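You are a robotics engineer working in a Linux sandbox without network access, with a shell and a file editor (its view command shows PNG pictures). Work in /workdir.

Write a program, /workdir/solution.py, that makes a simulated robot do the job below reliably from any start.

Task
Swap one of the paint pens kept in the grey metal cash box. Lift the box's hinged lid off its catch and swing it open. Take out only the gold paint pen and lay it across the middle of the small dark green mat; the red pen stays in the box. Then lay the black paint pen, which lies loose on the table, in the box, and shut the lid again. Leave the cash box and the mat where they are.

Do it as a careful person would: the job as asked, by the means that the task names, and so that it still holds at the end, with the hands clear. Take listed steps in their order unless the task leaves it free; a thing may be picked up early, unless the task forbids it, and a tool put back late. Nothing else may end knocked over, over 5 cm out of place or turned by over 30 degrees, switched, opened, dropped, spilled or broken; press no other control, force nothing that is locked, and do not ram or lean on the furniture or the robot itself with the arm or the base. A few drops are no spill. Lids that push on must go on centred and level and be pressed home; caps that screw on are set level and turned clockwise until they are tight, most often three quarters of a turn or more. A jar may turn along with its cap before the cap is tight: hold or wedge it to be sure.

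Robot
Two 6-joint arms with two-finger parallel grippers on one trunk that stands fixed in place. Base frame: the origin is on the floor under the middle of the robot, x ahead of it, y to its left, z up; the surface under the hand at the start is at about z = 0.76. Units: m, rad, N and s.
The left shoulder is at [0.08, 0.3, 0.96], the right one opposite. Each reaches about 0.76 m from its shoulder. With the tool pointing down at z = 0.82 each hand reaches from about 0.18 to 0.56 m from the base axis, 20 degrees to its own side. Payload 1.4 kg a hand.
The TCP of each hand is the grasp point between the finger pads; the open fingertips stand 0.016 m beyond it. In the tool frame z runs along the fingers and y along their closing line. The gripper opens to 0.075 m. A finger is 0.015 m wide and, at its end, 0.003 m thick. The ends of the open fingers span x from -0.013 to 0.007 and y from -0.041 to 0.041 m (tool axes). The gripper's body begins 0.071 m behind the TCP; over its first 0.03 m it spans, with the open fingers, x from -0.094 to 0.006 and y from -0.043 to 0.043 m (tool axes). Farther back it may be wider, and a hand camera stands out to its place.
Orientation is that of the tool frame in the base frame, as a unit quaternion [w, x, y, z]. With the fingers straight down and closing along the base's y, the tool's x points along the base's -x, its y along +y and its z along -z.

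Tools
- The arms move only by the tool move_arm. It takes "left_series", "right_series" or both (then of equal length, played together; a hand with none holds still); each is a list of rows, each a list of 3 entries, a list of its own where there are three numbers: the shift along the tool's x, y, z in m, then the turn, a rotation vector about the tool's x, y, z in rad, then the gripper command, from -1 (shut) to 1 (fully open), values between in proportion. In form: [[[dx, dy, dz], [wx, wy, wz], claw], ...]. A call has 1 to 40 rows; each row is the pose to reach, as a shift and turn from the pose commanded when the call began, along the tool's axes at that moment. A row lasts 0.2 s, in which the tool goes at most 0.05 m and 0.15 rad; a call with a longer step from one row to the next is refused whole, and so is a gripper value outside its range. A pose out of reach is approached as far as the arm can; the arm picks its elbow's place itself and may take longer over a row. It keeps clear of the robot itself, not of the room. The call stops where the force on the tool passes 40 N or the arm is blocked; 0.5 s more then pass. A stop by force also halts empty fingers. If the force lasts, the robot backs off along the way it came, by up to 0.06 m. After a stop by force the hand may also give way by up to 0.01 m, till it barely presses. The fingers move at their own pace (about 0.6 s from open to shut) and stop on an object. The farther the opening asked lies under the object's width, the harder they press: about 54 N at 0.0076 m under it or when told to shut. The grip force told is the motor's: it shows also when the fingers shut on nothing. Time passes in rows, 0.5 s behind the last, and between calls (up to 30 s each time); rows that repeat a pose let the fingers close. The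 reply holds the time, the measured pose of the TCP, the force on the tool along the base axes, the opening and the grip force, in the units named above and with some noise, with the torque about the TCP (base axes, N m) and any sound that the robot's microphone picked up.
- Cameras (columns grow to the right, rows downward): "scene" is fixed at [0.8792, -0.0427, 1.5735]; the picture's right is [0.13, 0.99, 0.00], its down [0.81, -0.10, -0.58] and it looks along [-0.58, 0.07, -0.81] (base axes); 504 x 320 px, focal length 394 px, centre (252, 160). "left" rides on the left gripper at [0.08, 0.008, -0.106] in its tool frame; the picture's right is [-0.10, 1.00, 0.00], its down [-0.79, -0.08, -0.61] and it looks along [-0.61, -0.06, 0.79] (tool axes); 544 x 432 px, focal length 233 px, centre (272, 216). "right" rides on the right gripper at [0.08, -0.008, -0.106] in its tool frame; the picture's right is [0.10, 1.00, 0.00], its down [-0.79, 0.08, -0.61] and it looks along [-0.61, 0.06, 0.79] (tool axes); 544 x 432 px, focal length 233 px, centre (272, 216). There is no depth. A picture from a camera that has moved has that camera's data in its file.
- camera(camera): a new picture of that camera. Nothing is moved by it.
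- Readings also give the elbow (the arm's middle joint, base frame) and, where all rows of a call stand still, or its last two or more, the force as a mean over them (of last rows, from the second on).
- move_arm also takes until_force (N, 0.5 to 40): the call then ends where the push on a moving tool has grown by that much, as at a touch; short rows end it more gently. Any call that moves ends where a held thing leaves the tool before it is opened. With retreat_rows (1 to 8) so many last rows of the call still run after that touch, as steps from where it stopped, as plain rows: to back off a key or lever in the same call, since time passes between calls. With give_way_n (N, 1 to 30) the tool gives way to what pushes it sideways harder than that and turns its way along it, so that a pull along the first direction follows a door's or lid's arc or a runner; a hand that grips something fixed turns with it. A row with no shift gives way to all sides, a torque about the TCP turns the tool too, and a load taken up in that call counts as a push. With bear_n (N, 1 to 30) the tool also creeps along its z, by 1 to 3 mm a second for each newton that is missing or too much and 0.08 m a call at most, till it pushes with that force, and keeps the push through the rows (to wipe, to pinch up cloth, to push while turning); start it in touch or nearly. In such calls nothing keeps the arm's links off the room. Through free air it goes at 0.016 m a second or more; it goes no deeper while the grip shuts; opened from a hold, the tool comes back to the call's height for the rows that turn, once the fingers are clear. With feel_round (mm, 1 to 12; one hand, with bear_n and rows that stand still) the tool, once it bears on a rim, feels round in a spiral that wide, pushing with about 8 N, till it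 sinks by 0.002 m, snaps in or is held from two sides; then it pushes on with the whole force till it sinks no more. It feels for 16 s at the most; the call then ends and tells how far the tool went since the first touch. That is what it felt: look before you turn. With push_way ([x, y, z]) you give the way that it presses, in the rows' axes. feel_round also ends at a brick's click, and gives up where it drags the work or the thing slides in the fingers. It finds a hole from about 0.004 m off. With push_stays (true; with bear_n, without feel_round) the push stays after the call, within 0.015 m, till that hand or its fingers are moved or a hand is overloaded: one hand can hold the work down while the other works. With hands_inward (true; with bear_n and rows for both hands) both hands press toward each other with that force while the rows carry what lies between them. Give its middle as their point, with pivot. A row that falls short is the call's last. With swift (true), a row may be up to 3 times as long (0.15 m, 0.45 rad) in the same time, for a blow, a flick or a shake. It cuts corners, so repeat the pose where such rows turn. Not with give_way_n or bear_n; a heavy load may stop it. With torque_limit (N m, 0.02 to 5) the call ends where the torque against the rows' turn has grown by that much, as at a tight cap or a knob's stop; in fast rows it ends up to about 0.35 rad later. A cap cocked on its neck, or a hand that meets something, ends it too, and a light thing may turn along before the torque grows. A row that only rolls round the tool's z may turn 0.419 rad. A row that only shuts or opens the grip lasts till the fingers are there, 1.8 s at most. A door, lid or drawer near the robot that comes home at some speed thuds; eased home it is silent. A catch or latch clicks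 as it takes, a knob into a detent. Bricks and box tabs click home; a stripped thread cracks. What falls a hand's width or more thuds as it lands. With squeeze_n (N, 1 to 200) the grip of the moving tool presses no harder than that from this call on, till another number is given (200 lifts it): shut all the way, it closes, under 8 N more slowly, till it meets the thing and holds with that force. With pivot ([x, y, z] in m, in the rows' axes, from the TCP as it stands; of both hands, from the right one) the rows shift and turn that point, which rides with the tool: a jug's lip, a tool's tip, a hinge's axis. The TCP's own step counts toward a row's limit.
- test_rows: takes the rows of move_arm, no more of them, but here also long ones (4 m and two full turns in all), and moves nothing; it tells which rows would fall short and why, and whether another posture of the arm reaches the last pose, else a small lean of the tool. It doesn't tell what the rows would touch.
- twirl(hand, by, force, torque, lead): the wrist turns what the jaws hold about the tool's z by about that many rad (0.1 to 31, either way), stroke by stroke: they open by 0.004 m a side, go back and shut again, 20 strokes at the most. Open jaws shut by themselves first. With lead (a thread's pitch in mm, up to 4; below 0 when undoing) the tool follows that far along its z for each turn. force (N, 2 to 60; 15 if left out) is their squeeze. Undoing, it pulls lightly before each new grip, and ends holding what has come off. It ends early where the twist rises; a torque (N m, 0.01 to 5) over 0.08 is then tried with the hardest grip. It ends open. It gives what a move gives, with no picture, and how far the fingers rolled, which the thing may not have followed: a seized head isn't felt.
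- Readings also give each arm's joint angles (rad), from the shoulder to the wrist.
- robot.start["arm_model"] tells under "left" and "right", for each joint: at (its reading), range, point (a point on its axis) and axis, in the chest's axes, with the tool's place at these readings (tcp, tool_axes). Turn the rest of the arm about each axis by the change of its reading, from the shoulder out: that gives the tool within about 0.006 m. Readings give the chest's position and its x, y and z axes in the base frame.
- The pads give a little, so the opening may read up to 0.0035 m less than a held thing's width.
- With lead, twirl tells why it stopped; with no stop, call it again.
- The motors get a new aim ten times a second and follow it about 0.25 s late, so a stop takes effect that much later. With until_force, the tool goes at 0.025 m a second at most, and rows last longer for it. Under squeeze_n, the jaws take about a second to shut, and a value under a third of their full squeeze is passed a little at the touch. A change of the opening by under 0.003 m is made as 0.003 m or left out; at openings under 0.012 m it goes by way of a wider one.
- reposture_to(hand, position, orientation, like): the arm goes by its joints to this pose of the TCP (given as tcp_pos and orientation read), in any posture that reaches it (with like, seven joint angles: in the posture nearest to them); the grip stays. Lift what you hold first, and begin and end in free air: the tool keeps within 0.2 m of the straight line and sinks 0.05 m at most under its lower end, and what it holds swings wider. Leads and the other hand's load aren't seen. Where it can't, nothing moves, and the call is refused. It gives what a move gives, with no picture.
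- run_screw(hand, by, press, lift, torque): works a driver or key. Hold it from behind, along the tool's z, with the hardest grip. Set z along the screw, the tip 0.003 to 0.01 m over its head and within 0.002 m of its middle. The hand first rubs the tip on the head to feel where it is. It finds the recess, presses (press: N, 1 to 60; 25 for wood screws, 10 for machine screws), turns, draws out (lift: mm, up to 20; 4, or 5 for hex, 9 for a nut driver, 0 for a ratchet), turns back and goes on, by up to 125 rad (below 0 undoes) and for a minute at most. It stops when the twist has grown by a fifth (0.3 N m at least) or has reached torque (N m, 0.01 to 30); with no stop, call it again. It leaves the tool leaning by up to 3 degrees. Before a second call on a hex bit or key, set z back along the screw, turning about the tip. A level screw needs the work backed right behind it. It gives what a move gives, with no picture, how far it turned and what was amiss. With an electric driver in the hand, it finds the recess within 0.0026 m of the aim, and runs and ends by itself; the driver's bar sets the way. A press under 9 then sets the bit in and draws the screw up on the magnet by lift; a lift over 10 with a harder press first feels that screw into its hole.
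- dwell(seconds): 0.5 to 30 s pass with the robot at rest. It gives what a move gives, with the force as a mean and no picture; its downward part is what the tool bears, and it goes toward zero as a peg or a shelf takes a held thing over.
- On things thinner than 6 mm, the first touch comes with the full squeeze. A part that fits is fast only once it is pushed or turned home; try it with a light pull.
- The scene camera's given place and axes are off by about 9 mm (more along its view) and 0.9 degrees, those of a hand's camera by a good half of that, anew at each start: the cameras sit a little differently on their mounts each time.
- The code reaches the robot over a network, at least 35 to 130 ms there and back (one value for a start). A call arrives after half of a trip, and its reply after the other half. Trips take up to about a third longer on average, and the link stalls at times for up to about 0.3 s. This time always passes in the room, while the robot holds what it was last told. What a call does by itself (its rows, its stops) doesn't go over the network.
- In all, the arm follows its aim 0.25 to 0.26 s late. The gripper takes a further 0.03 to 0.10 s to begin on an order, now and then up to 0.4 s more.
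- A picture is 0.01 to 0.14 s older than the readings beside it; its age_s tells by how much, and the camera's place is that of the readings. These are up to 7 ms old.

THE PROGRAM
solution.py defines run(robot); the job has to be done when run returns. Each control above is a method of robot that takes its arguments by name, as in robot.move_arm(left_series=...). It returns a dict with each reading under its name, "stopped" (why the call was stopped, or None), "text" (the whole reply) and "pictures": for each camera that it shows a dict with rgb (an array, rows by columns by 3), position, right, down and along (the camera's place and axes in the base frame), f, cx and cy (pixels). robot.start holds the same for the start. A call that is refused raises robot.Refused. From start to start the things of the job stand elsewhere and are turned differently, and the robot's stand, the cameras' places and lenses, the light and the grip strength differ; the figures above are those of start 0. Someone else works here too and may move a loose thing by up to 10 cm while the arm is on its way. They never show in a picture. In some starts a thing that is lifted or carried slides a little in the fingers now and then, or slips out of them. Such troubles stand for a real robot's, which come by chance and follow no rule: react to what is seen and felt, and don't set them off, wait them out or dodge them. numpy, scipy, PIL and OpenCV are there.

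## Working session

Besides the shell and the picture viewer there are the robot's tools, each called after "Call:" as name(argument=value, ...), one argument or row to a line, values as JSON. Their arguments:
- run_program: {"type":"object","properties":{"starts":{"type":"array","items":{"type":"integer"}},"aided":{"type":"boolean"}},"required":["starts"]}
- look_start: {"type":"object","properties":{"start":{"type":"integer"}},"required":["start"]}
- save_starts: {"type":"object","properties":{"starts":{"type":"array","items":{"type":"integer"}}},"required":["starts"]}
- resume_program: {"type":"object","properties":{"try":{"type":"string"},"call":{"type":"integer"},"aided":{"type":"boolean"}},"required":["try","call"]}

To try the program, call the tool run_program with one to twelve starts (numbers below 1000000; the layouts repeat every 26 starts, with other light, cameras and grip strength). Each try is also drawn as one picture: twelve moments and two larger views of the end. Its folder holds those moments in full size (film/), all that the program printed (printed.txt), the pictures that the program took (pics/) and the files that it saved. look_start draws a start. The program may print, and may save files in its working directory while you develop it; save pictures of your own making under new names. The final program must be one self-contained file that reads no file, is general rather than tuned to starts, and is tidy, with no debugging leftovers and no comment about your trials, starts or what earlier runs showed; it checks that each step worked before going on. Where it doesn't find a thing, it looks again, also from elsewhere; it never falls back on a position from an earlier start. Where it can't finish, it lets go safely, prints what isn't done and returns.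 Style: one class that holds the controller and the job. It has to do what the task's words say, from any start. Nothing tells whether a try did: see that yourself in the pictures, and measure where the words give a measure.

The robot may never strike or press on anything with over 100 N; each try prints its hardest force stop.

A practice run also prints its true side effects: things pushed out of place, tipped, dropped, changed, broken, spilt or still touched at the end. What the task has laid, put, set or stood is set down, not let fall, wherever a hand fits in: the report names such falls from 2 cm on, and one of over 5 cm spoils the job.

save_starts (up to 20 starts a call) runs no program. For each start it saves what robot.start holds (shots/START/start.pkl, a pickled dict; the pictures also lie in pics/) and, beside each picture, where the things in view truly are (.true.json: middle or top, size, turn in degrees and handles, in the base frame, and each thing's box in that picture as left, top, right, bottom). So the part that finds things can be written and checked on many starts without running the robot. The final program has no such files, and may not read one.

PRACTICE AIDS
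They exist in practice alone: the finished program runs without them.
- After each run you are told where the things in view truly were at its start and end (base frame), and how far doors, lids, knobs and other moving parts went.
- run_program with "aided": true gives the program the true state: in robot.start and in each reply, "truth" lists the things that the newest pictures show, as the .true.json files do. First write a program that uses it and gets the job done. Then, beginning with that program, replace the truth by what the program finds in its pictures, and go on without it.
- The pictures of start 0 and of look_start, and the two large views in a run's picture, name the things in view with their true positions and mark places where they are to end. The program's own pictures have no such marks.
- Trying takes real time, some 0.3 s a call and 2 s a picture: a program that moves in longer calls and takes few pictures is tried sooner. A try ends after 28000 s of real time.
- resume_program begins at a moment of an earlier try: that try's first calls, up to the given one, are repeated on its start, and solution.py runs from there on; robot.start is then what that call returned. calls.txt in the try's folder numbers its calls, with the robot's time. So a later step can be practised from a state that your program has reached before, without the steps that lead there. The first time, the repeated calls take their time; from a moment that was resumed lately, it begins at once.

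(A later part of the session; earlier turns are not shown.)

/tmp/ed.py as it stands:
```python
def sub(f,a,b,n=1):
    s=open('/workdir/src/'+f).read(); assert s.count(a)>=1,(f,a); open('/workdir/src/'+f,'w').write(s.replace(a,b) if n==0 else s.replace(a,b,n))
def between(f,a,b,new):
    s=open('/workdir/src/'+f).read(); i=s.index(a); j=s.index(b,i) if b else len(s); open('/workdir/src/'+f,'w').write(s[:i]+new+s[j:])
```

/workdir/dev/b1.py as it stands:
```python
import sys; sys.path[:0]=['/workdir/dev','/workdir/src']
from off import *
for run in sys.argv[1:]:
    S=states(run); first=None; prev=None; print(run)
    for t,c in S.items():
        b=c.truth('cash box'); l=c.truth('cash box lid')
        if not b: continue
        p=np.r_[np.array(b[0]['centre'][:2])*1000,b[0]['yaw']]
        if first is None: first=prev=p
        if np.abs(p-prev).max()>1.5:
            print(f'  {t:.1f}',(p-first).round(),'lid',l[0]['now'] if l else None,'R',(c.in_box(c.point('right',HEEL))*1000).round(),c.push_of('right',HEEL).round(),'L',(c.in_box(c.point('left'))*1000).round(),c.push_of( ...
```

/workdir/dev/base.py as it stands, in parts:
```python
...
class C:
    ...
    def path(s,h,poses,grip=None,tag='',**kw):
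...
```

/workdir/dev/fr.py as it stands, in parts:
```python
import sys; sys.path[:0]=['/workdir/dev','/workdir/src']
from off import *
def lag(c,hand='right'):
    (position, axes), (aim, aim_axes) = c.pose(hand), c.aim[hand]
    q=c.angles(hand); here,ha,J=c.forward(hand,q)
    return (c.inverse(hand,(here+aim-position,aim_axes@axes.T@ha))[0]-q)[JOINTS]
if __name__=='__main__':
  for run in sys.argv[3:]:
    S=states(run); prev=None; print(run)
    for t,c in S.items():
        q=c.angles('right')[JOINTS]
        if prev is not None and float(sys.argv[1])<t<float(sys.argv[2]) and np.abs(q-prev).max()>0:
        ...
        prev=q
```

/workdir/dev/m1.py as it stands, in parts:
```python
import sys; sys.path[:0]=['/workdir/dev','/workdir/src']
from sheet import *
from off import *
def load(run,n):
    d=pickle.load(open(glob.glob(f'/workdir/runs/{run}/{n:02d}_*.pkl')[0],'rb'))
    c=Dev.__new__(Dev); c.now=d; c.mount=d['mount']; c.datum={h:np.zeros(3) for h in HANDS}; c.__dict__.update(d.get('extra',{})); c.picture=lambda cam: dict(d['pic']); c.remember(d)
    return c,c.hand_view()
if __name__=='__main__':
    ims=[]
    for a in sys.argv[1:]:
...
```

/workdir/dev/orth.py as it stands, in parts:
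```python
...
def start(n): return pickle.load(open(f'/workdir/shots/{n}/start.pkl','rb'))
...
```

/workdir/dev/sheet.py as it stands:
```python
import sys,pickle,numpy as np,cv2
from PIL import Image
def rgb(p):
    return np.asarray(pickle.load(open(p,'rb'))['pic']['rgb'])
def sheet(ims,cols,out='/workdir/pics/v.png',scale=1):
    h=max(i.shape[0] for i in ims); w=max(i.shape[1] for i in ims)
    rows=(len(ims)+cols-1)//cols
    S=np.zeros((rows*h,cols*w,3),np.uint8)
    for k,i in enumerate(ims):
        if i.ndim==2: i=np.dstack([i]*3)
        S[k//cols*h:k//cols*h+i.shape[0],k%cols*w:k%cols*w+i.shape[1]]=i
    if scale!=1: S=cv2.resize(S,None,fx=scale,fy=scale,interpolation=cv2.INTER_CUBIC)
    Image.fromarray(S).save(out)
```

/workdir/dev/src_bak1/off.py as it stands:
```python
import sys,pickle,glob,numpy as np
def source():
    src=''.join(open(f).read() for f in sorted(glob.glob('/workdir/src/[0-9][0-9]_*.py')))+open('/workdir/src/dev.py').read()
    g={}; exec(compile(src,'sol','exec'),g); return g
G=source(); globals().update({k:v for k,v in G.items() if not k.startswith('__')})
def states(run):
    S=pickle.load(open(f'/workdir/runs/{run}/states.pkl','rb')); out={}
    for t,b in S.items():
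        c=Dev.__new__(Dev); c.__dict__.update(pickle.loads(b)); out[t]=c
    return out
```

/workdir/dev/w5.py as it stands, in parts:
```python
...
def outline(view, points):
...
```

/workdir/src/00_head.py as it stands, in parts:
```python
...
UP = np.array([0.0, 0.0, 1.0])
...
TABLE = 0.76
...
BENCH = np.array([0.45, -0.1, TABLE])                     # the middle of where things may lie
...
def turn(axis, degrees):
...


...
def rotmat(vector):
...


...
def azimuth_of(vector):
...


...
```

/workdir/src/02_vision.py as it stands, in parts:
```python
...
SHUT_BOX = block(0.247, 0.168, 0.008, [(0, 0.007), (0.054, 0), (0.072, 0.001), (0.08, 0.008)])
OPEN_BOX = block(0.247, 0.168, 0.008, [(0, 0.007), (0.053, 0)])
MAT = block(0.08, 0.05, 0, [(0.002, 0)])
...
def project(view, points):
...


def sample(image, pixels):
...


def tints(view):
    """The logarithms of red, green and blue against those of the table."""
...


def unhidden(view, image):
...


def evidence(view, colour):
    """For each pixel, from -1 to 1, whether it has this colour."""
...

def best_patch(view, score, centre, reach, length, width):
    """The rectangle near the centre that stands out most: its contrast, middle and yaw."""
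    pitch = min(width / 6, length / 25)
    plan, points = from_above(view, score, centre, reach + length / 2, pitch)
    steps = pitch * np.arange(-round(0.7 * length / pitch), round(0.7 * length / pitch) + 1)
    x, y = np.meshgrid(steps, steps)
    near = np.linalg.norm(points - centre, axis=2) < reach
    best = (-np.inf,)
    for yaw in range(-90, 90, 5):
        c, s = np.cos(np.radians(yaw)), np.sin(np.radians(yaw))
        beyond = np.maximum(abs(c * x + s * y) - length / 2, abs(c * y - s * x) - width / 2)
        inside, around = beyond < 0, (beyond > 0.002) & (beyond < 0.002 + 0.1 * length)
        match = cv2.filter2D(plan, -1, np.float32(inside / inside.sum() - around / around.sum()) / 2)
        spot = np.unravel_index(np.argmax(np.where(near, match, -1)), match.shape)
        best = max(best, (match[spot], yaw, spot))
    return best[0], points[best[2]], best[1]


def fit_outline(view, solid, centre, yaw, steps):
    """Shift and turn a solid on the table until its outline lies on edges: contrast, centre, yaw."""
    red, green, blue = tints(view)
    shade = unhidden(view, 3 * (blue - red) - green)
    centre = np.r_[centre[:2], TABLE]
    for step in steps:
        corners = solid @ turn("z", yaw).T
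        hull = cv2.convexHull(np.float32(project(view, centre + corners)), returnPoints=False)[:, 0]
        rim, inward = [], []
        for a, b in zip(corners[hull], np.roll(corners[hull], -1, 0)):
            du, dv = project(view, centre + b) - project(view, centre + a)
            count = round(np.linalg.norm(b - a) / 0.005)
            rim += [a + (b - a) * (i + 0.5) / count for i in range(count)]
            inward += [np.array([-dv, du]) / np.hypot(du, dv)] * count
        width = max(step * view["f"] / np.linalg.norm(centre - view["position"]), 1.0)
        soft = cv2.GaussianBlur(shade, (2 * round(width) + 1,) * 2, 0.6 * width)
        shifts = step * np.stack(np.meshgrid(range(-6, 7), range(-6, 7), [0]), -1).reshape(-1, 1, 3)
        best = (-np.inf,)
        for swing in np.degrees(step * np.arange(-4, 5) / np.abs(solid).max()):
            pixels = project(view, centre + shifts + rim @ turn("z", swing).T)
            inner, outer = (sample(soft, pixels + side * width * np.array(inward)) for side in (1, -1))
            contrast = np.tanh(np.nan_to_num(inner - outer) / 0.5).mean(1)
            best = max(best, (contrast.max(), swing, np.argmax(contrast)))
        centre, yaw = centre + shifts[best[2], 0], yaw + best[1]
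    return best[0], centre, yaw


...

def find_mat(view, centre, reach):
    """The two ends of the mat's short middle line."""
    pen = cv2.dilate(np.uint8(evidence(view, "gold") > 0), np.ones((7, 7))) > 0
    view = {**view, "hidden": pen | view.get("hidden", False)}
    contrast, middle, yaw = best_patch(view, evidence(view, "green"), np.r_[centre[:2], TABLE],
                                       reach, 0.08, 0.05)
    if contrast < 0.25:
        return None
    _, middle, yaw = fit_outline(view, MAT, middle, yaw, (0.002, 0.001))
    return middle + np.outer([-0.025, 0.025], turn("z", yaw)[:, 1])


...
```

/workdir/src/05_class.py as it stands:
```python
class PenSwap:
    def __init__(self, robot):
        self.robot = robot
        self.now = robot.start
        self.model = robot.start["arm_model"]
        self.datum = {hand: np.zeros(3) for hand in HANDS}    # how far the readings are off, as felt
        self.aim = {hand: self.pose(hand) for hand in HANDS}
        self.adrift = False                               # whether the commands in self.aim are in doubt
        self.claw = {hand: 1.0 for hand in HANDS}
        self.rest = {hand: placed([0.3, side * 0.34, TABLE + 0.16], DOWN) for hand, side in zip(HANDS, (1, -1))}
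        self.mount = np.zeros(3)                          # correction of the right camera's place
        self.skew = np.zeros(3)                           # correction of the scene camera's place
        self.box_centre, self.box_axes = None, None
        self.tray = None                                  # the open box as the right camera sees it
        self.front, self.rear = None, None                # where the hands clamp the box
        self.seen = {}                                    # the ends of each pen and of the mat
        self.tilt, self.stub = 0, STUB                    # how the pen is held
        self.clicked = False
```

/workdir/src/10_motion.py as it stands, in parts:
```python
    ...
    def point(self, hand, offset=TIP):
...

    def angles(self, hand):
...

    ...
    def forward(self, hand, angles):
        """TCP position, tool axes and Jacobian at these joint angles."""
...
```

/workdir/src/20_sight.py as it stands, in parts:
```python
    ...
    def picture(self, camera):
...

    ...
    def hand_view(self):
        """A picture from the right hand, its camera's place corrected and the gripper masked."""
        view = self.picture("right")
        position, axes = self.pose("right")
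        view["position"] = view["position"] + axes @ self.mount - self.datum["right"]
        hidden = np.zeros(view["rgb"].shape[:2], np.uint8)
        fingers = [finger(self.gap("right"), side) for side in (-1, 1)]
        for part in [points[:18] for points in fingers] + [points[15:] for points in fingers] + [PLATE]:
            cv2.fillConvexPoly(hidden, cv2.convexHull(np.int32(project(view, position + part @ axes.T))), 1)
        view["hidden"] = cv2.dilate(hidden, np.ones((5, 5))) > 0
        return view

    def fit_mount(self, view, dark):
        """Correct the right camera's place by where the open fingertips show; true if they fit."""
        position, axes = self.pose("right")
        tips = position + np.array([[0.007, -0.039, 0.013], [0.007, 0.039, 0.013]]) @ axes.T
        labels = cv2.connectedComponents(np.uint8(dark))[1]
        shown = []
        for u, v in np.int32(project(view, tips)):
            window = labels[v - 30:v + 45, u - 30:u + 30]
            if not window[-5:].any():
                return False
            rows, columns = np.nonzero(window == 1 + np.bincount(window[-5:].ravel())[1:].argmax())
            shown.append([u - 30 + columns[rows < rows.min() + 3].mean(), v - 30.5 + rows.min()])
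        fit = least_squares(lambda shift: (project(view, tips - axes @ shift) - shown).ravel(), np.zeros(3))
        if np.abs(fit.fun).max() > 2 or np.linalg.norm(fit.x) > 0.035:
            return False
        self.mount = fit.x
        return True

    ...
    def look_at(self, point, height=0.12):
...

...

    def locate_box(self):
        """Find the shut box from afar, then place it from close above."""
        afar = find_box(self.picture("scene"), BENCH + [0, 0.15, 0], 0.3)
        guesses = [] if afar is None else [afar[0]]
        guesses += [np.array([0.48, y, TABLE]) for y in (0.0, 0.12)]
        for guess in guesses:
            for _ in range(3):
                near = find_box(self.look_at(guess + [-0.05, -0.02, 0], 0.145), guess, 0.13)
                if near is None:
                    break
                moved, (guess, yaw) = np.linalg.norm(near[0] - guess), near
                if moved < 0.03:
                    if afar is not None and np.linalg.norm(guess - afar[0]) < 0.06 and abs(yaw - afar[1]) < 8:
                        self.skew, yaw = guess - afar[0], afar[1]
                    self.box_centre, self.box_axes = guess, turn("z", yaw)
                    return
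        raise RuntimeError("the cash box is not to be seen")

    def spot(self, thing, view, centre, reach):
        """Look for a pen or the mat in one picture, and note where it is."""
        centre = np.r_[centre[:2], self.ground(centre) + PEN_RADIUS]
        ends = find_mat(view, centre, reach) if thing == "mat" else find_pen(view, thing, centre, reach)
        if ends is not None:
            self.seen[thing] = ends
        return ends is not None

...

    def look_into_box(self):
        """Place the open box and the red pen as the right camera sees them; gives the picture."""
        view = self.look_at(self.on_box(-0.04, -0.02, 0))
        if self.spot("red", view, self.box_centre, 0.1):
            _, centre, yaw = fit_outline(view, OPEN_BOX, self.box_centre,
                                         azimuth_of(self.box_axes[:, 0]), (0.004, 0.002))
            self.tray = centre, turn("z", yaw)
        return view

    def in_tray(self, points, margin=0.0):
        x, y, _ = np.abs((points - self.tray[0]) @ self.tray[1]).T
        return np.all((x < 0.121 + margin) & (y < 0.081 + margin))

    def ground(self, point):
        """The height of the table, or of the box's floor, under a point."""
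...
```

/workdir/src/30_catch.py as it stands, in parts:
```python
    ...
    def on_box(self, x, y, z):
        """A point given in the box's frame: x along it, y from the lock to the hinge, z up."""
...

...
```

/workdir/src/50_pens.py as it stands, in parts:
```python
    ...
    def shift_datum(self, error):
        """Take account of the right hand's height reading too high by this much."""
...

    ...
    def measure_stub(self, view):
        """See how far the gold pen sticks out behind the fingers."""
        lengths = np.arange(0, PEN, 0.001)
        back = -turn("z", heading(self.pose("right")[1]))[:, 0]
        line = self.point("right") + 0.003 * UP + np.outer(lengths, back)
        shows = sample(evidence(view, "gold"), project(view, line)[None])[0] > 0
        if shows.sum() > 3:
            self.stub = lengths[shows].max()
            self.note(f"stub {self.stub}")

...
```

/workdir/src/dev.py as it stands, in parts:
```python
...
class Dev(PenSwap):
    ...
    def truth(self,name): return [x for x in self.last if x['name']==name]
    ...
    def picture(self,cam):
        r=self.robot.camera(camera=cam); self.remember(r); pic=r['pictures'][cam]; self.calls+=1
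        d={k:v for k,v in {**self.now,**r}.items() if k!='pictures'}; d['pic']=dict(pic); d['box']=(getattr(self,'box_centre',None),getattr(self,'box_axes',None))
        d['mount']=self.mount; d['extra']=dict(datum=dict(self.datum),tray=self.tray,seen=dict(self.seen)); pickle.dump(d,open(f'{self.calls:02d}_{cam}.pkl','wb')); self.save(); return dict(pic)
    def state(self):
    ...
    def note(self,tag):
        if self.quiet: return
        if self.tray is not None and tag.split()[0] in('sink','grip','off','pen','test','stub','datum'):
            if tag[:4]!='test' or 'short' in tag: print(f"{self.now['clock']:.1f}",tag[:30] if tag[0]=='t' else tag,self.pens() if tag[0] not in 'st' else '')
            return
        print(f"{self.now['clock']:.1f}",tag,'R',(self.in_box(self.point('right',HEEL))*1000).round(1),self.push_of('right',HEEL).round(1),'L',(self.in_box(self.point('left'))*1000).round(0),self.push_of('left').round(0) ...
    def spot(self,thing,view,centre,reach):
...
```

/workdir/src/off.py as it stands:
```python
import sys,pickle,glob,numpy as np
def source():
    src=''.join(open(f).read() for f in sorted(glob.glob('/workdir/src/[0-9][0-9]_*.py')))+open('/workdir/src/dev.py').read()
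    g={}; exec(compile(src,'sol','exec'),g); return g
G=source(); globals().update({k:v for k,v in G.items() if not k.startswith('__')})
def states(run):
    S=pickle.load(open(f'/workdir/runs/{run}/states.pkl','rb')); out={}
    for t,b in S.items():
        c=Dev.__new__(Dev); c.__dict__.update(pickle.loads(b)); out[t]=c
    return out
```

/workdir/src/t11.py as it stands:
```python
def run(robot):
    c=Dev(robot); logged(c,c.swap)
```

```bash
cd /workdir/dev; rm -rf src_bak2; cp -r ../src src_bak2; cat ed.py; cat m4.py; cat > /tmp/e.py <<'E'
import sys; sys.path.insert(0,'/workdir/dev')
from ed import *
between('02_vision.py','def fit_outline','def find_mat','''def outline(view, corners):
    """Points round the outline that a solid shows, and the picture's way inward at each."""
    pixels = project(view, corners)
    hull = cv2.convexHull(np.float32(pixels), returnPoints=False)[:, 0]
    sides = pixels[np.roll(hull, -1)] - pixels[hull]
    lengths = np.linalg.norm(sides, axis=1)
    side, share = np.divmod(np.interp(np.arange(0.5, 200) / 200, np.r_[0, lengths.cumsum() / lengths.sum()],
                                      range(len(hull) + 1)), 1)
    side = np.int32(side)
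    first, last = corners[hull[side]], corners[np.roll(hull, -1)[side]]
    return first + share[:, None] * (last - first), sides[side, ::-1] * [-1, 1] / lengths[side, None]


def fit_outline(view, solid, centre, yaw, doubt):
    """Shift and turn a solid, by about the doubt in each of six ways, until its outline lies on edges."""
    red, green, blue = tints(view)
    shade = unhidden(view, 3 * (blue - red) - green)
    centre, axes = np.r_[centre[:2], TABLE], turn("z", yaw)
    random, scatter = np.random.default_rng(0), np.diag(np.square(doubt))
    widest = max(0.5 * doubt[0] * view["f"] / np.linalg.norm(centre - view["position"]), 1.2)
    for width in np.geomspace(widest, 1.2, 16):
        rim, inward = outline(view, centre + solid @ axes.T)
        soft = cv2.GaussianBlur(shade, (2 * round(width) + 1,) * 2, 0.6 * width)
        moves = random.multivariate_normal(np.zeros(6), scatter, 1500)
        pixels = project(view, centre + moves[:, None, :3] + (rim - centre) @ rotmat(-moves[:, 3:]))
        inner, outer = (sample(soft, pixels + side * width * inward) for side in (1, -1))
        best = moves[np.argsort(np.tanh(np.nan_to_num(inner - outer) / 0.5).mean(1))[-100:]]
        centre, axes = centre + best.mean(0)[:3], rotmat(best.mean(0)[3:]) @ axes
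        scatter = 1.3 * np.cov(best.T)
    return centre, axes


def find_box(view, centre, reach):
    """The shut cash box's centre and yaw."""
    contrast, middle, yaw = best_patch(view, evidence(view, "grey"), np.r_[centre[:2], TABLE + 0.075],
                                       reach, 0.25, 0.17)
    if contrast < 0.25:
        return None
    middle, axes = fit_outline(view, SHUT_BOX, middle, yaw, [0.015, 0.015, 0, 0, 0, 0.08])
    return middle, azimuth_of(axes[:, 0])


''')
sub('02_vision.py','''    _, middle, yaw = fit_outline(view, MAT, middle, yaw, (0.002, 0.001))
    return middle + np.outer([-0.025, 0.025], turn("z", yaw)[:, 1])''','''    middle, axes = fit_outline(view, MAT, middle, yaw, [0.005, 0.005, 0, 0, 0, 0.1])
    return middle + np.outer([-0.025, 0.025], axes[:, 1])''')
sub('05_class.py','''        self.skew = np''','''        self.wrist = np.zeros(3)                          # correction of the right wrist's angles
        self.skew = np''')
sub('20_sight.py','''        view["hidden"] = cv2.dilate(hidden, np.ones((5, 5))) > 0
        return view
''','''        view["hidden"] = cv2.dilate(hidden, np.ones((5, 5))) > 0
        tips, lean = self.point("right"), rotmat(self.wrist_axes() @ self.wrist)
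        view["position"] = tips + lean @ (view["position"] - tips)
        return {**view, **{axis: lean @ view[axis] for axis in ("right", "down", "along")}}

    def wrist_axes(self):
        return self.forward("right", self.angles("right"))[2][3:, 3:]

    def level_by(self, view, solid, centre, yaw):
        """Learn how the right hand truly leans from the box, which stands level; gives the box's place."""
        fitted, axes = fit_outline(view, solid, centre, yaw, [0.012, 0.012, 0.012, 0.05, 0.05, 0.04])
        tips, lean = self.point("right"), np.cross(axes[:, 2], UP)
        fitted = tips + rotmat(lean) @ (fitted - tips)
        wrist = self.wrist + np.linalg.solve(self.wrist_axes(), lean)
        self.note(f"level {np.degrees(lean).round(1)} {np.degrees(wrist).round(1)} {fitted.round(3)}")
        if np.linalg.norm(wrist) > 0.17 or abs(fitted[2] - TABLE) > 0.03:
            return centre, yaw
        self.wrist = wrist
        return fitted, azimuth_of(axes[:, 0])
''')
sub('20_sight.py','''                near = find_box(self.look_at(guess + [-0.05, -0.02, 0], 0.145), guess, 0.13)
                if near is None:
                    break
                moved, (guess, yaw) = np.linalg.norm(near[0] - guess), near
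                if moved < 0.03:
''','''                view = self.look_at(guess + [-0.05, -0.02, 0], 0.145)
                near = find_box(view, guess, 0.13)
                if near is None:
                    break
                moved, guess = np.linalg.norm(near[0] - guess), near[0]
                if moved < 0.04:
                    (*guess, _), yaw = self.level_by(view, SHUT_BOX, *near)
                    guess = np.r_[guess, TABLE]
''')
sub('20_sight.py','''        if self.spot("red", view, self.box_centre, 0.1):
            _, centre, yaw = fit_outline(view, OPEN_BOX, self.box_centre,
                                         azimuth_of(self.box_axes[:, 0]), (0.004, 0.002))
            self.tray = centre, turn("z", yaw)
        return view
''','''        if self.spot("red", view, self.box_centre, 0.1):
            centre, axes = self.tray or (self.box_centre, self.box_axes)
            centre, yaw = self.level_by(view, OPEN_BOX, centre, azimuth_of(axes[:, 0]))
            self.shift_datum(centre[2] - TABLE)
            self.tray = np.r_[centre[:2], TABLE], turn("z", yaw)
            view = self.hand_view()
            self.spot("red", view, self.box_centre, 0.1)
        return view
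''')
sub('50_pens.py','self.point("right") + 0.003 * UP + np.outer','self.point("right") - 0.002 * UP + np.outer')
sub('dev.py',"d['extra']=dict(","d['extra']=dict(wrist=self.wrist,")
sub('dev.py',"'stub','datum')","'stub','datum','level')")
sub('dev.py',"        if self.quiet: return\n","        if self.quiet: return\n        if tag[:5]=='level': print(f\"{self.now['clock']:.1f}\",tag,self.truth('cash box')[0]['centre'] if self.truth('cash box') else ''); return\n")
E
python /tmp/e.py; sed -i "s/c=Dev.__new__(Dev); c.now=d;/c=Dev.__new__(Dev); c.wrist=np.zeros(3); c.model=MODEL; c.now=d;/; s/^def load/MODEL=pickle.load(open('\/workdir\/shots\/0\/start.pkl','rb'))['arm_model']\ndef load/" m1.py; ls /workdir/shots | head -3
```

```text
def sub(f,a,b,n=1):
    s=open('/workdir/src/'+f).read(); assert s.count(a)>=1,(f,a); open('/workdir/src/'+f,'w').write(s.replace(a,b) if n==0 else s.replace(a,b,n))
def between(f,a,b,new):
    s=open('/workdir/src/'+f).read(); i=s.index(a); j=s.index(b,i) if b else len(s); open('/workdir/src/'+f,'w').write(s[:i]+new+s[j:])
from m1 import *
import json
# scene pictures of the saved starts
E=[]
for n in range(40):
    d=pickle.load(open(f'/workdir/shots/{n}/start.pkl','rb')); T=json.load(open(glob.glob(f'/workdir/shots/{n}/pics/*scene.true.json')[0]))
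    T=T['things'] if isinstance(T,dict) else T
    m=[t for t in T if t['name']=='small craft mat']; v=d['pictures']['scene']
    r=find_mat(v,BENCH,0.33); cst=best_patch(v,evidence(v,'green'),np.r_[BENCH[:2],TABLE],.33,.08,.05)[0]
    print(n,round(float(cst),2),None if r is None else ((r.mean(0)-m[0]['centre'])[:2]*1000).round() if m else 'FALSE', '' if m else 'hidden',end=' | ')
print()
for run in ['049_start10','050_start1','050_start18','050_start20','050_start25']:
    for line in open(f'/workdir/runs/{run}/log.txt') if run>'05' else []:
        if 'spot mat' in line:
            n=int(line.split()[2])
            if 'scene' in glob.glob(f'/workdir/runs/{run}/{n:02d}_*')[0]: continue
            c,v=load(run,n); m=c.truth('small craft mat')
            if not m: continue
            m=m[0]; r=find_mat(v,np.array(m['centre']),.13)
            cst=best_patch(v,evidence(v,'green'),np.r_[m['centre'][:2],TABLE],.13,.08,.05)[0]
            print(run[4:],n,round(float(cst),2),None if r is None else (((r.mean(0)-m['centre'])[:2]*1000).round(),round((azimuth_of(r[1]-r[0])-m['yaw'])%180-90,1)),end=' | ')
    print()
0
1
10
```

```bash
cd /workdir/dev; cat > w6.py <<'E'
from m1 import *
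import json,os,re
old={}; exec(''.join(open(f).read() for f in sorted(glob.glob('/workdir/dev/src_bak2/0[02]_*.py'))),old)
Eo=[];En=[];Mo=[];Mn=[]
for n in range(40):
    d=pickle.load(open(f'/workdir/shots/{n}/start.pkl','rb')); T=json.load(open(glob.glob(f'/workdir/shots/{n}/pics/*scene.true.json')[0]))
    T=T['things'] if isinstance(T,dict) else T; v=d['pictures']['scene']
    b=[t for t in T if t['name']=='cash box'][0]; m=[t for t in T if t['name']=='small craft mat']
    for F,E,M in((old,Eo,Mo),(G,En,Mn)):
        r=F['find_box'](v,BENCH+[0,0.15,0],0.3)
        if r: E.append(np.r_[(r[0]-b['centre'])[:2]*1000,r[1]-b['yaw']])
        r=F['find_mat'](v,BENCH,0.33)
        if r is not None and m: M.append(np.r_[(r.mean(0)-m[0]['centre'])[:2]*1000,(azimuth_of(r[1]-r[0])-m[0]['yaw'])%180-90])
for E in(Eo,En,Mo,Mn): E=np.array(E); print(len(E),E.mean(0).round(1),E.std(0).round(1),abs(E).max(0).round(1))
D=[]
for run in ['052_start1','052_start20','053_start11','053_start18','053_start2','053_start25','053_start8','050_start1','050_start25']:
    for n in re.findall(r'pic (\d+) spot mat',open(f'/workdir/runs/{run}/log.txt').read()):
        n=int(n)
        if 'scene' in glob.glob(f'/workdir/runs/{run}/{n:02d}_*')[0]: continue
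        c,v=load(run,n); m=c.truth('small craft mat')
        if not m: continue
        m=m[0]; a=old['find_mat'](v,np.array(m['centre']),.13); r=find_mat(v,np.array(m['centre']),.13)
        if r is not None:
            f=lambda r: np.r_[(r.mean(0)-m['centre'])[:2]*1000,(azimuth_of(r[1]-r[0])-m['yaw'])%180-90]
            D.append(np.r_[f(a),f(r)])
            if abs(f(a)-f(r)).max()>4: print(run,n,f(a).round(),f(r).round())
D=np.array(D); print(len(D),D.std(0).round(1))
for f in sorted(glob.glob('/workdir/runs/0[45]*/0[3-5]_right.pkl')):
    run=f.split('/')[3]; n=int(os.path.basename(f)[:2])
    if int(run[:3])<44: continue
    c,v=load(run,n); l=c.truth('cash box lid'); b=c.truth('cash box')
    if not l or not b or l[0]['now']>3: continue
    b=b[0]; r=find_box(v,np.array(b['centre']),0.13); c.quiet=True
    if r: q=c.level_by(v,SHUT_BOX,*r); print(run,n,((r[0]-b['centre'])[:2]*1000).round(),round(r[1]-b['yaw'],1),'->',((q[0]-[*b['centre'][:2],TABLE])*1000).round(),round(q[1]-b['yaw'],1),np.degrees(c.wrist).round(1))
E
python w6.py
```

```text
40 [ 0.2 -0.7  0.1] [13.7 10.8  0.9] [40.  33.   3.2]
40 [ 1.  -0.9 -0. ] [14.  10.7  1.5] [41.5 33.8  7.9]
40 [ 2.2 -1.6  1.3] [14.  13.6  4.2] [33.6 54.6 19.6]
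40 [ 1.1 -1.   0.1] [16.3 11.9  3.5] [63.9 31.6 15.7]
053_start25 15 [-0. 11. -2.] [ 4. 12. -4.]
050_start25 17 [ 15.   8. -24.] [ 14.   4. -15.]
59 [ 8.6  6.5 11.6  8.7  6.7 11.2]Traceback (most recent call last):
  File "/workdir/dev/w6.py", line 31, in <module>
    c,v=load(run,n); l=c.truth('cash box lid'); b=c.truth('cash box')
        ~~~~^^^^^^^
  File "/workdir/dev/m1.py", line 7, in load
    c=Dev.__new__(Dev); c.wrist=np.zeros(3); c.model=MODEL; c.now=d; c.mount=d['mount']; c.datum={h:np.zeros(3) for h in HANDS}; c.__dict__.update(d.get('extra',{})); c.picture=lambda cam: dict(d['pic']); c.remember(d)
                                                                             ~^^^^^^^^^
KeyError: 'mount'
```

```bash
cd /workdir/dev; cat > w7.py <<'E'
from m1 import *
import json,os,re
old={}; exec(''.join(open(f).read() for f in sorted(glob.glob('/workdir/dev/src_bak2/0[02]_*.py'))),old)
ims=[]
for n in range(40):
    d=pickle.load(open(f'/workdir/shots/{n}/start.pkl','rb')); T=json.load(open(glob.glob(f'/workdir/shots/{n}/pics/*scene.true.json')[0]))
    T=T['things'] if isinstance(T,dict) else T; v=d['pictures']['scene']
    b=[t for t in T if t['name']=='cash box'][0]
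    a=old['find_box'](v,BENCH+[0,0.15,0],0.3); r=find_box(v,BENCH+[0,0.15,0],0.3)
    if abs(r[1]-a[1])>1.5:
        print(n,a,r,b['centre'])
        im=cv2.resize(v['rgb'],None,fx=3,fy=3,interpolation=cv2.INTER_CUBIC)
        for q,col in((a,(255,0,0)),(r,(0,255,0))):
            P=(project(v,q[0]+SHUT_BOX@turn('z',q[1]).T)+.5)*3; cv2.polylines(im,[cv2.convexHull(np.int32(P))],True,col,1)
        u,w=np.int32(P.mean(0)); ims.append(im[max(w-200,0):w+200,u-200:u+200])
sheet(ims[:4],4)
E
python w7.py
```

```text
26 (array([0.53 , 0.081, 0.76 ]), np.float64(-3.2475340614702524)) (array([0.5437, 0.0861, 0.76  ]), np.float64(-7.851735576333079)) [0.52, 0.1, 0.786]
```

View /workdir/pics/v.png

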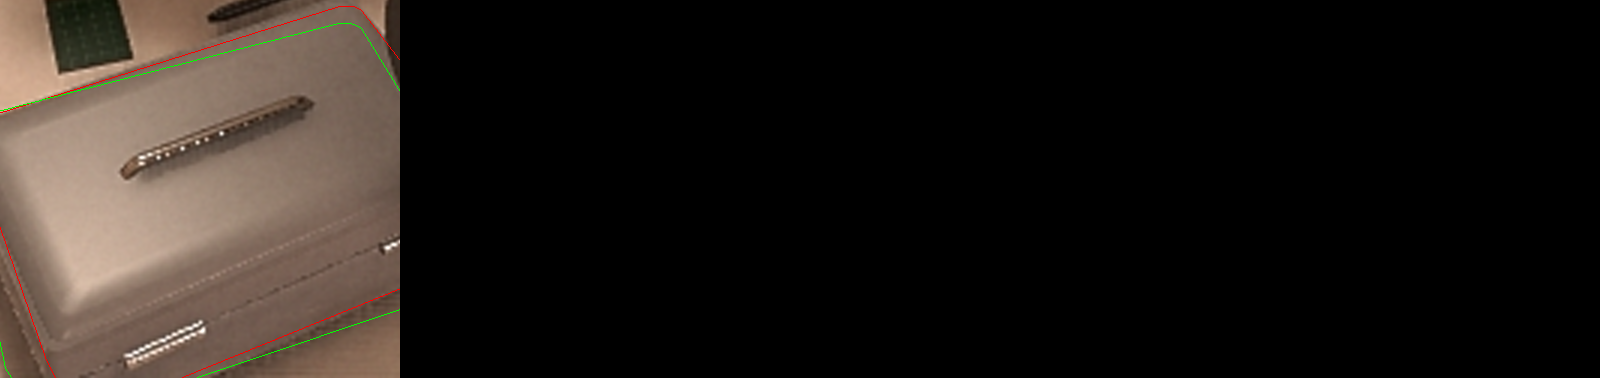

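```bash
cd /workdir/dev; sed -i 's/\[0.015, 0.015, 0, 0, 0, 0.08\]/[0.015, 0.015, 0.015, 0, 0, 0.08]/' ../src/02_vision.py; sed -i "s/if int(run\[:3\])<44: continue/if int(run[:3])<49: continue/" w6.py; python w6.py
```

```text
40 [ 0.2 -0.7  0.1] [13.7 10.8  0.9] [40.  33.   3.2]
40 [ 7.6 -2.6 -0.2] [15.2 11.3  1.3] [40.4 34.8  5.2]
40 [ 2.2 -1.6  1.3] [14.  13.6  4.2] [33.6 54.6 19.6]
40 [ 1.1 -1.   0.1] [16.3 11.9  3.5] [63.9 31.6 15.7]
053_start25 15 [-0. 11. -2.] [ 4. 12. -4.]
050_start25 17 [ 15.   8. -24.] [ 14.   4. -15.]
59 [ 8.6  6.5 11.6  8.7  6.7 11.2]
049_start10 3 [4. 3.] 0.1 -> [ 7.  1. -0.] 0.3 [-0.2  1.4 -0.2]
050_start1 3 [13. 61.] 84.6 -> [ 13.  61. -24.] 84.6 [0. 0. 0.]
050_start1 4 [ 6. 23.] -3.6 -> [ 1. 13. 14.] -3.4 [ 5.2  2.5 -0.8]
050_start1 5 [ 0. 14.] -4.6 -> [-1.  8.  6.] -3.9 [ 3.2  2.3 -0.8]
050_start18 3 [-3.  4.] -2.3 -> [-2. -1. -2.] -2.2 [ 1.8  1.8 -0.8]
050_start20 3 [-6.  1.] 1.7 -> [-4.  3.  4.] 0.9 [-2.1  0.1 -0. ]
050_start25 3 [ 6. 20.] 2.2 -> [ 2. 16. 12.] 1.9 [ 3.7  0.2 -0.1]
052_start1 3 [ 8. 61.] 84.8 -> [  8.  61. -25.] 84.8 [0. 0. 0.]
052_start1 4 [-1. 20.] -3.9 -> [-5. 11. 13.] -3.5 [ 4.7  2.5 -0.8]
052_start1 5 [-0. 16.] -4.8 -> [-2. 10. 14.] -4.1 [ 4.3  2.2 -0.8]
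052_start20 3 [-11.  -4.] -1.6 -> [-9.  3.  5.] 0.9 [-2.1 -0.   0. ]
053_start11 3 [ 3. 21.] 4.7 -> [-3. 21. 12.] 4.0 [ 3.  -1.1  0.3]
053_start11 4 [ 4. 24.] 3.9 -> [-1. 23. 14.] 3.8 [ 3.  -0.9  0.3]
053_start18 3 [-6.  3.] -2.4 -> [-5. -1. -0.] -2.0 [ 1.8  1.8 -0.8]
053_start2 3 [-5. 20.] 1.4 -> [-4. 16. 13.] 1.4 [ 1.5  2.  -0.9]
053_start20 3 [-11.  -4.] -1.6 -> [-9.  3.  5.] 0.9 [-2.1 -0.   0. ]
053_start25 3 [ 2. 19.] 2.3 -> [-3. 16. 13.] 2.0 [ 3.3 -0.2  0.1]
053_start8 3 [0. 2.] 2.9 -> [1. 4. 3.] 2.7 [-1.4 -0.1  0. ]
```

```bash
cd /workdir/dev; sed -i 's/\[0.015, 0.015, 0.015, 0, 0, 0.08\]/[0.015, 0.015, 0, 0, 0, 0.08]/' ../src/02_vision.py; cat > w8.py <<'E'
from m1 import *
ims=[]
for run,n in(('052_start1',3),('052_start1',4),('053_start2',3)):
    c,v=load(run,n); s=evidence(v,'grey'); b=c.truth('cash box')[0]
    print(best_patch(v,s,np.r_[b['centre'][:2],TABLE+.075],.13,.25,.17))
    ims+=[np.uint8(255*(v['rgb']/255.)**.7)[:330,60:480],np.uint8(np.nan_to_num(s)*127+128)[:330,60:480]]
sheet(ims[::2]+ims[1::2],3)
E
python w8.py
```

```text
(np.float32(0.42182755), array([0.495, 0.095, 0.835]), 85)
(np.float32(0.5599438), array([0.505, 0.065, 0.835]), -5)
(np.float32(0.47013634), array([0.525, 0.125, 0.835]), 5)
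```

View /workdir/pics/v.png

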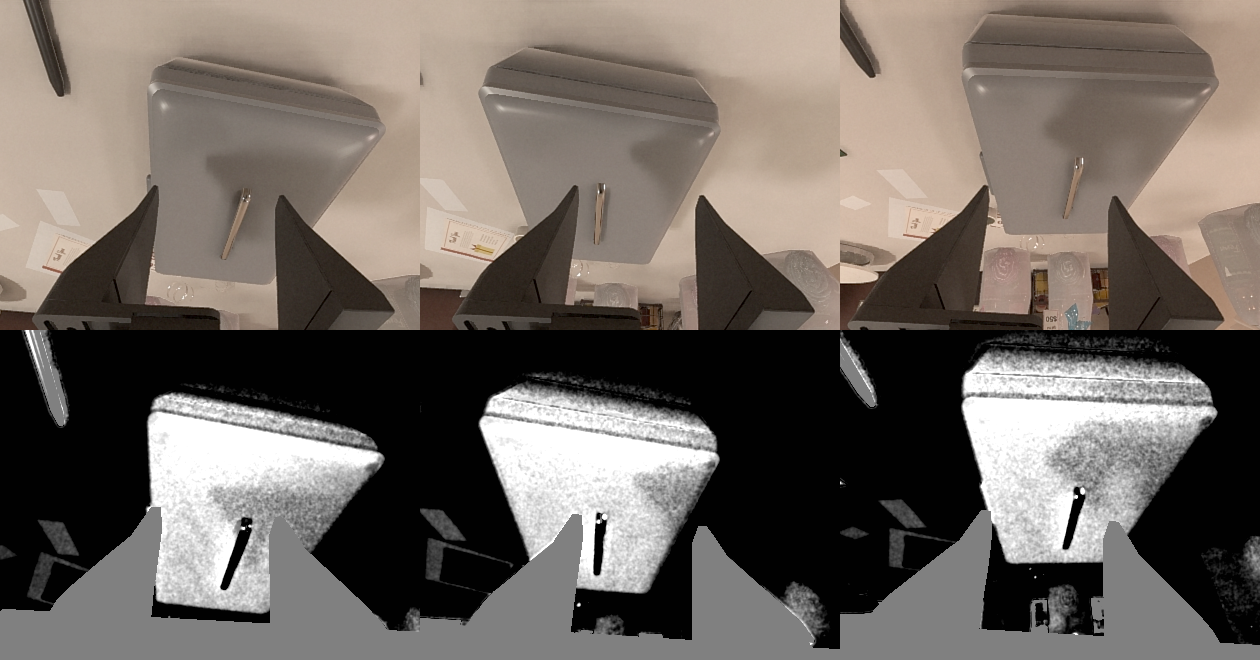

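```bash
cd /workdir/dev; cat > /tmp/e.py <<'E'
import sys; sys.path.insert(0,'/workdir/dev')
from ed import *
sub('02_vision.py','def best_patch(view, score, centre, reach, length, width):','def best_patch(view, score, centre, reach, length, width, most_yaw=90):')
sub('02_vision.py','range(-90, 90, 5)','range(-most_yaw, most_yaw, 5)')
sub('02_vision.py','reach, 0.25, 0.17)','reach, 0.25, 0.17, 45)')
between('20_sight.py','    def level_by','    def fit_mount','''    def level_by(self, view, solid, centre, yaw):
        """Learn how the right hand truly leans from the box, which stands level; gives its centre and yaw."""
        centre, axes = fit_outline(view, solid, centre, yaw, [0.012, 0.012, 0.012, 0.05, 0.05, 0.04])
        tips, lean = self.point("right"), np.cross(axes[:, 2], UP)
        centre = tips + rotmat(lean) @ (centre - tips)
        wrist = self.wrist + np.linalg.solve(self.wrist_axes(), lean)
        self.note(f"level {np.degrees(lean).round(1)} {np.degrees(wrist).round(1)} {centre.round(3)} {azimuth_of(axes[:, 0]):.1f}")
        if np.linalg.norm(wrist) > 0.2 or abs(centre[2] - TABLE) > 0.035:
            return None
        self.wrist = wrist
        return centre, azimuth_of(axes[:, 0])

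''')
between('20_sight.py','    def locate_box','    def spot','''    def locate_box(self):
        """Find the shut box from afar, then place it from close above."""
        afar = find_box(self.picture("scene"), BENCH + [0, 0.15, 0], 0.3)
        guesses = [] if afar is None else [afar[0]]
        guesses += [np.array([0.48, y, TABLE]) for y in (0.0, 0.12)]
        for guess in guesses:
            for _ in range(3):
                view = self.look_at(guess + [-0.05, -0.02, 0], 0.145)
                near = find_box(view, guess, 0.13)
                near = near and self.level_by(view, SHUT_BOX, *near)
                if near is None:
                    break
                moved, guess, yaw = np.linalg.norm(near[0] - guess), np.r_[near[0][:2], TABLE], near[1]
                if moved < 0.04:
                    if afar is not None and np.linalg.norm(guess - afar[0]) < 0.07:
                        self.skew, yaw = guess - afar[0], np.clip(afar[1], yaw - 4, yaw + 4)
                    self.box_centre, self.box_axes = guess, turn("z", yaw)
                    return
        raise RuntimeError("the cash box is not to be seen")

''')
between('20_sight.py','    def look_into_box','    def in_tray','''    def look_into_box(self):
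        """Place the open box and the red pen as the right camera sees them; gives the picture."""
        view = self.look_at(self.on_box(-0.04, -0.02, 0))
        if self.spot("red", view, self.box_centre, 0.1):
            centre, axes = self.tray = self.tray or (self.box_centre, self.box_axes)
            fit = self.level_by(view, OPEN_BOX, centre, azimuth_of(axes[:, 0]))
            if fit:
                self.shift_datum(fit[0][2] - TABLE)
                self.tray = np.r_[fit[0][:2], TABLE], turn("z", fit[1])
                view = self.hand_view()
                self.spot("red", view, self.box_centre, 0.1)
        return view

''')
E
python /tmp/e.py; cd ../src; ./mk.sh t11.py; cd ../dev; grep -n "" ../runs/053_start8/log.txt | tail -12 | cut -c1-220; python b1.py 053_start8 053_start25 053_start11
```

```text
118:204.7 sink 0.0011 [0.0012 0.0001 0.0019] 
119:206.1 pen laid pen[476, -60, 9]/-45.0/89 mat[473, -70, 1]/-46.0/0 pen[456, 69, 10]/-92.0/90 pen[491, 100, 10]/-92.0/90
120:208.6 pic 20 spot red [417. 101. 555. 101.]
121:208.6 pic 20 spot black [382.  70. 523.  70.]
122:218.8 sweep left 68 R [-12.7  41.1 191.6] [0.4 1.5 0.2] L [-20.  59. 197.] [ 1. -1. -1.] lid 62.8 box [ 7. -3.] moved [5. 1.] -2.0 0
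123:222.3 sweep right 22 R [-17.9 -51.6  94.9] [-0.4 -1.9  2.2] L [-20.  59. 197.] [ 1. -1. -1.] lid 16.0 box [ 7. -4.] moved [5. 0.] -2.0 0
124:230.5 handle 0.0078 21.5 R [-17.7 -54.1  91.4] [-0.2 -0.9  3.2] L [ -2.   5. 112.] [ 3. -1. -6.] lid 14.8 box [ 8. -4.] moved [6. 0.] -3.0 0
125:232.0 sweep left 22.89535155377206 R [-17.3 -53.   96.7] [-0.1 -0.8  1.9] L [  3.  16. 119.] [-1.  3.  6.] lid 18.1 box [11.  1.] moved [9. 5.] -4.0 0
126:    236.2 ['heard: click', 'stopped in row 11 (left hand): the force on the tool passed its limit at 40 N (the readings are from after the stop); the commanded pose is now the me']
127:236.2 sweep left 0 R [ -15.4 -137.4   96. ] [ 0.  -0.2  0.7] L [-1.  1. 92.] [0. 0. 0.] lid -0.0 box [9. 3.] moved [7. 7.] -4.0 0
128:241.9 shut R [ -15.4 -137.4   96.1] [-0.  -0.3  0.4] L [ -0.   3. 128.] [-1. -0.  2.] lid -0.0 box [11.  0.] moved [9. 4.] -3.0 0
129:The gold pen lies across the mat, the black pen is in the box and the lid is shut.
053_start8
  25.8 [ 1.  1. -2.] lid 0.0 R [-16. -83.  55.] [ 0. 15.  3.] L [-16.  84.  39.] [ -0. -14.  -2.]
  31.2 [ 6.  3. -1.] lid 12.4 R [ -2. -72.  74.] [-2. -1.  4.] L [-15.  89.  33.] [-0. -2.  1.]
  32.2 [ 5.  1. -2.] lid 18.1 R [ -5. -70.  92.] [-3. -2.  5.] L [-17.  87.  36.] [-0. -2.  1.]
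  232.0 [ 9.  5. -4.] lid 18.1 R [-17. -53.  97.] [-0. -1.  2.] L [  3.  16. 119.] [-1.  3.  6.]
  236.2 [ 7.  7. -4.] lid -0.0 R [ -15. -137.   96.] [ 0. -0.  1.] L [-1.  1. 92.] [0. 0. 0.]
  240.9 [ 9.  4. -3.] lid -0.0 R [ -15. -137.   96.] [-0. -0.  0.] L [ 2.  3. 93.] [ 2. -1. -3.]
053_start25
  21.9 [1. 2. 1.] lid -0.0 R [-13. -80.  50.] [0. 0. 2.] L [-15.  79.  39.] [-0. -0.  0.]
  32.9 [3. 2. 2.] lid 2.8 R [ -3. -75.  74.] [-0.  1.  3.] L [-14.  79.  39.] [ 1. -3. -0.]
  37.9 [4. 4. 2.] lid 10.8 R [-10. -63.  93.] [-1.  2.  2.] L [-13.  82.  41.] [ 1. -3. -0.]
  50.0 [5. 7. 2.] lid 96.7 R [-14. 104. 209.] [ 0.  1. -1.] L [-20. 133. 184.] [ 1. -1. -1.]
  229.5 [2. 3. 1.] lid 11.0 R [-19. -51.  92.] [-1. -1.  2.] L [-23.  61. 193.] [ 2. -1. -1.]
  239.6 [ 9. 16.  0.] lid 10.8 R [-19. -52.  91.] [-0. -1.  2.] L [  4.  19. 113.] [-1.  2.  6.]
  243.9 [ 6. 19.  1.] lid -0.0 R [ -19. -136.   87.] [-0. -1.  0.] L [-2.  9. 97.] [ 2. -1. -1.]
053_start11
  29.5 [2. 1. 0.] lid -0.0 R [-14. -82.  46.] [0. 0. 2.] L [-16.  80.  38.] [ 1. -1. -0.]
  35.1 [1. 2. 2.] lid 0.0 R [-10. -79.  63.] [-0.  8.  2.] L [-18.  78.  37.] [-0. -7. -0.]
  41.9 [4. 4. 3.] lid 2.4 R [  2. -77.  75.] [-2.  0.  4.] L [-15.  81.  35.] [ 0. -2.  1.]
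  59.0 [4. 8. 3.] lid 97.7 R [-14. 105. 205.] [ 0.  1. -0.] L [-19. 133. 189.] [ 1. -1. -1.]
  371.9 [4. 6. 3.] lid 12.0 R [-18. -51.  93.] [-0. -2.  2.] L [-18.  59. 198.] [ 0. -0.  0.]
  380.1 [3. 9. 3.] lid 11.7 R [-18. -52.  93.] [-0. -1.  3.] L [ -5.   8. 105.] [ 1. -1. -3.]
  381.9 [ 8. 15.  4.] lid 15.7 R [-19. -52.  94.] [ 0. -1.  3.] L [  2.  18. 112.] [-1.  2.  7.]
  386.6 [ 6. 17.  4.] lid -0.0 R [ -18. -136.   93.] [-0. -1.  0.] L [-1.  5. 88.] [ 1. -1.  1.]
```

```bash
cd /workdir; ls runs/053_start8 | grep -v pkl; grep -n "23[0-9]\.\|24[0-9]\." runs/053_start8/calls.txt | cut -c1-330; cd dev; python b2.py 053_start8 228 242 2>&1 | tail -12; cat b2.py
```

```text
calls.txt
film
film.png
log.txt
pics
printed.txt
solution.py
157:157 230.5 s move_arm
158:158 232.0 s move_arm
159:159 233.6 s move_arm
160:160 236.2 s move_arm
161:161 239.6 s move_arm
162:162 240.9 s move_arm
163:163 241.9 s move_arm
164:164 242.8 s move_arm
165:165 246.0 s move_arm
228.6 r aim [-13. -52. 113.] at [-17. -54.  91.] lag [ -3. -30.  -5. -32. -18.  15.] l aim [-9. 12. 95.] at [ -3.  13. 110.] lag [ 9. 30. 10. -9.  5.  4.] lid 14.8 b
230.5 r aim [-13. -52. 113.] at [-18. -54.  91.] lag [ -3. -29.  -7. -31. -19.  15.] l aim [-9. 12. 95.] at [ -2.   5. 112.] lag [ -1.  28.  12.   7.  13. -16.] lid 14.8 b
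232.0 r aim [-13. -52. 113.] at [-17. -53.  97.] lag [ -3. -24.  -6. -15.  -9.   8.] l aim [ 20.  20. 140.] at [  3.  16. 119.] lag [-15. -27.  -9. -44.  13.  -2.] lid 18.1 b
233.6 r aim [ -17. -138.  101.] at [ -15. -138.   96.] lag [ -0. -17.  13.  -2.  -1.   3.] l aim [ 20.  20. 140.] at [  3.  16. 119.] lag [-15. -27.  -8. -44.  14.  -1.] lid 18.2 b
236.2 r aim [ -17. -138.  101.] at [ -15. -137.   96.] lag [ -1. -17.  13.  -6.  -2.   3.] l aim [-1.  1. 92.] at [-1.  1. 92.] lag [0. 0. 0. 0. 0. 0.] lid -0.0 b
239.6 r aim [ -17. -138.  101.] at [ -15. -137.   96.] lag [ -1. -18.  13.  -2.  -2.   0.] l aim [-0.  0. 85.] at [-2. -0. 91.] lag [  2.  19.  -2. -13.   9.  -2.] lid -0.0 b
240.9 r aim [ -17. -138.  101.] at [ -15. -137.   96.] lag [ -1. -18.  13.  -2.  -1.   0.] l aim [-0.  0. 85.] at [ 2.  3. 93.] lag [  3.  17.   4. -12. -12.  -1.] lid -0.0 b
241.9 r aim [ -17. -138.  101.] at [ -15. -137.   96.] lag [ -1. -18.  13.  -2.  -1.   0.] l aim [  0.   0. 135.] at [ -0.   3. 128.] lag [  2. -13.  -6.   5.  -8.  -0.] lid -0.0 b
from fr import *
run=sys.argv[1]
for t,c in states(run).items():
    if float(sys.argv[2])<t<float(sys.argv[3]):
        out=f'{t:.1f}'
        for h,o in (('right',HEEL),('left',TIP)):
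            a=c.in_box(c.aim[h][0]+c.aim[h][1]@o)*1000; p=c.in_box(c.point(h,o))*1000
            out+=f' {h[0]} aim {a.round()} at {p.round()} lag {(lag(c,h)*1000).round()}'
        print(out,c.state()[:10])
```

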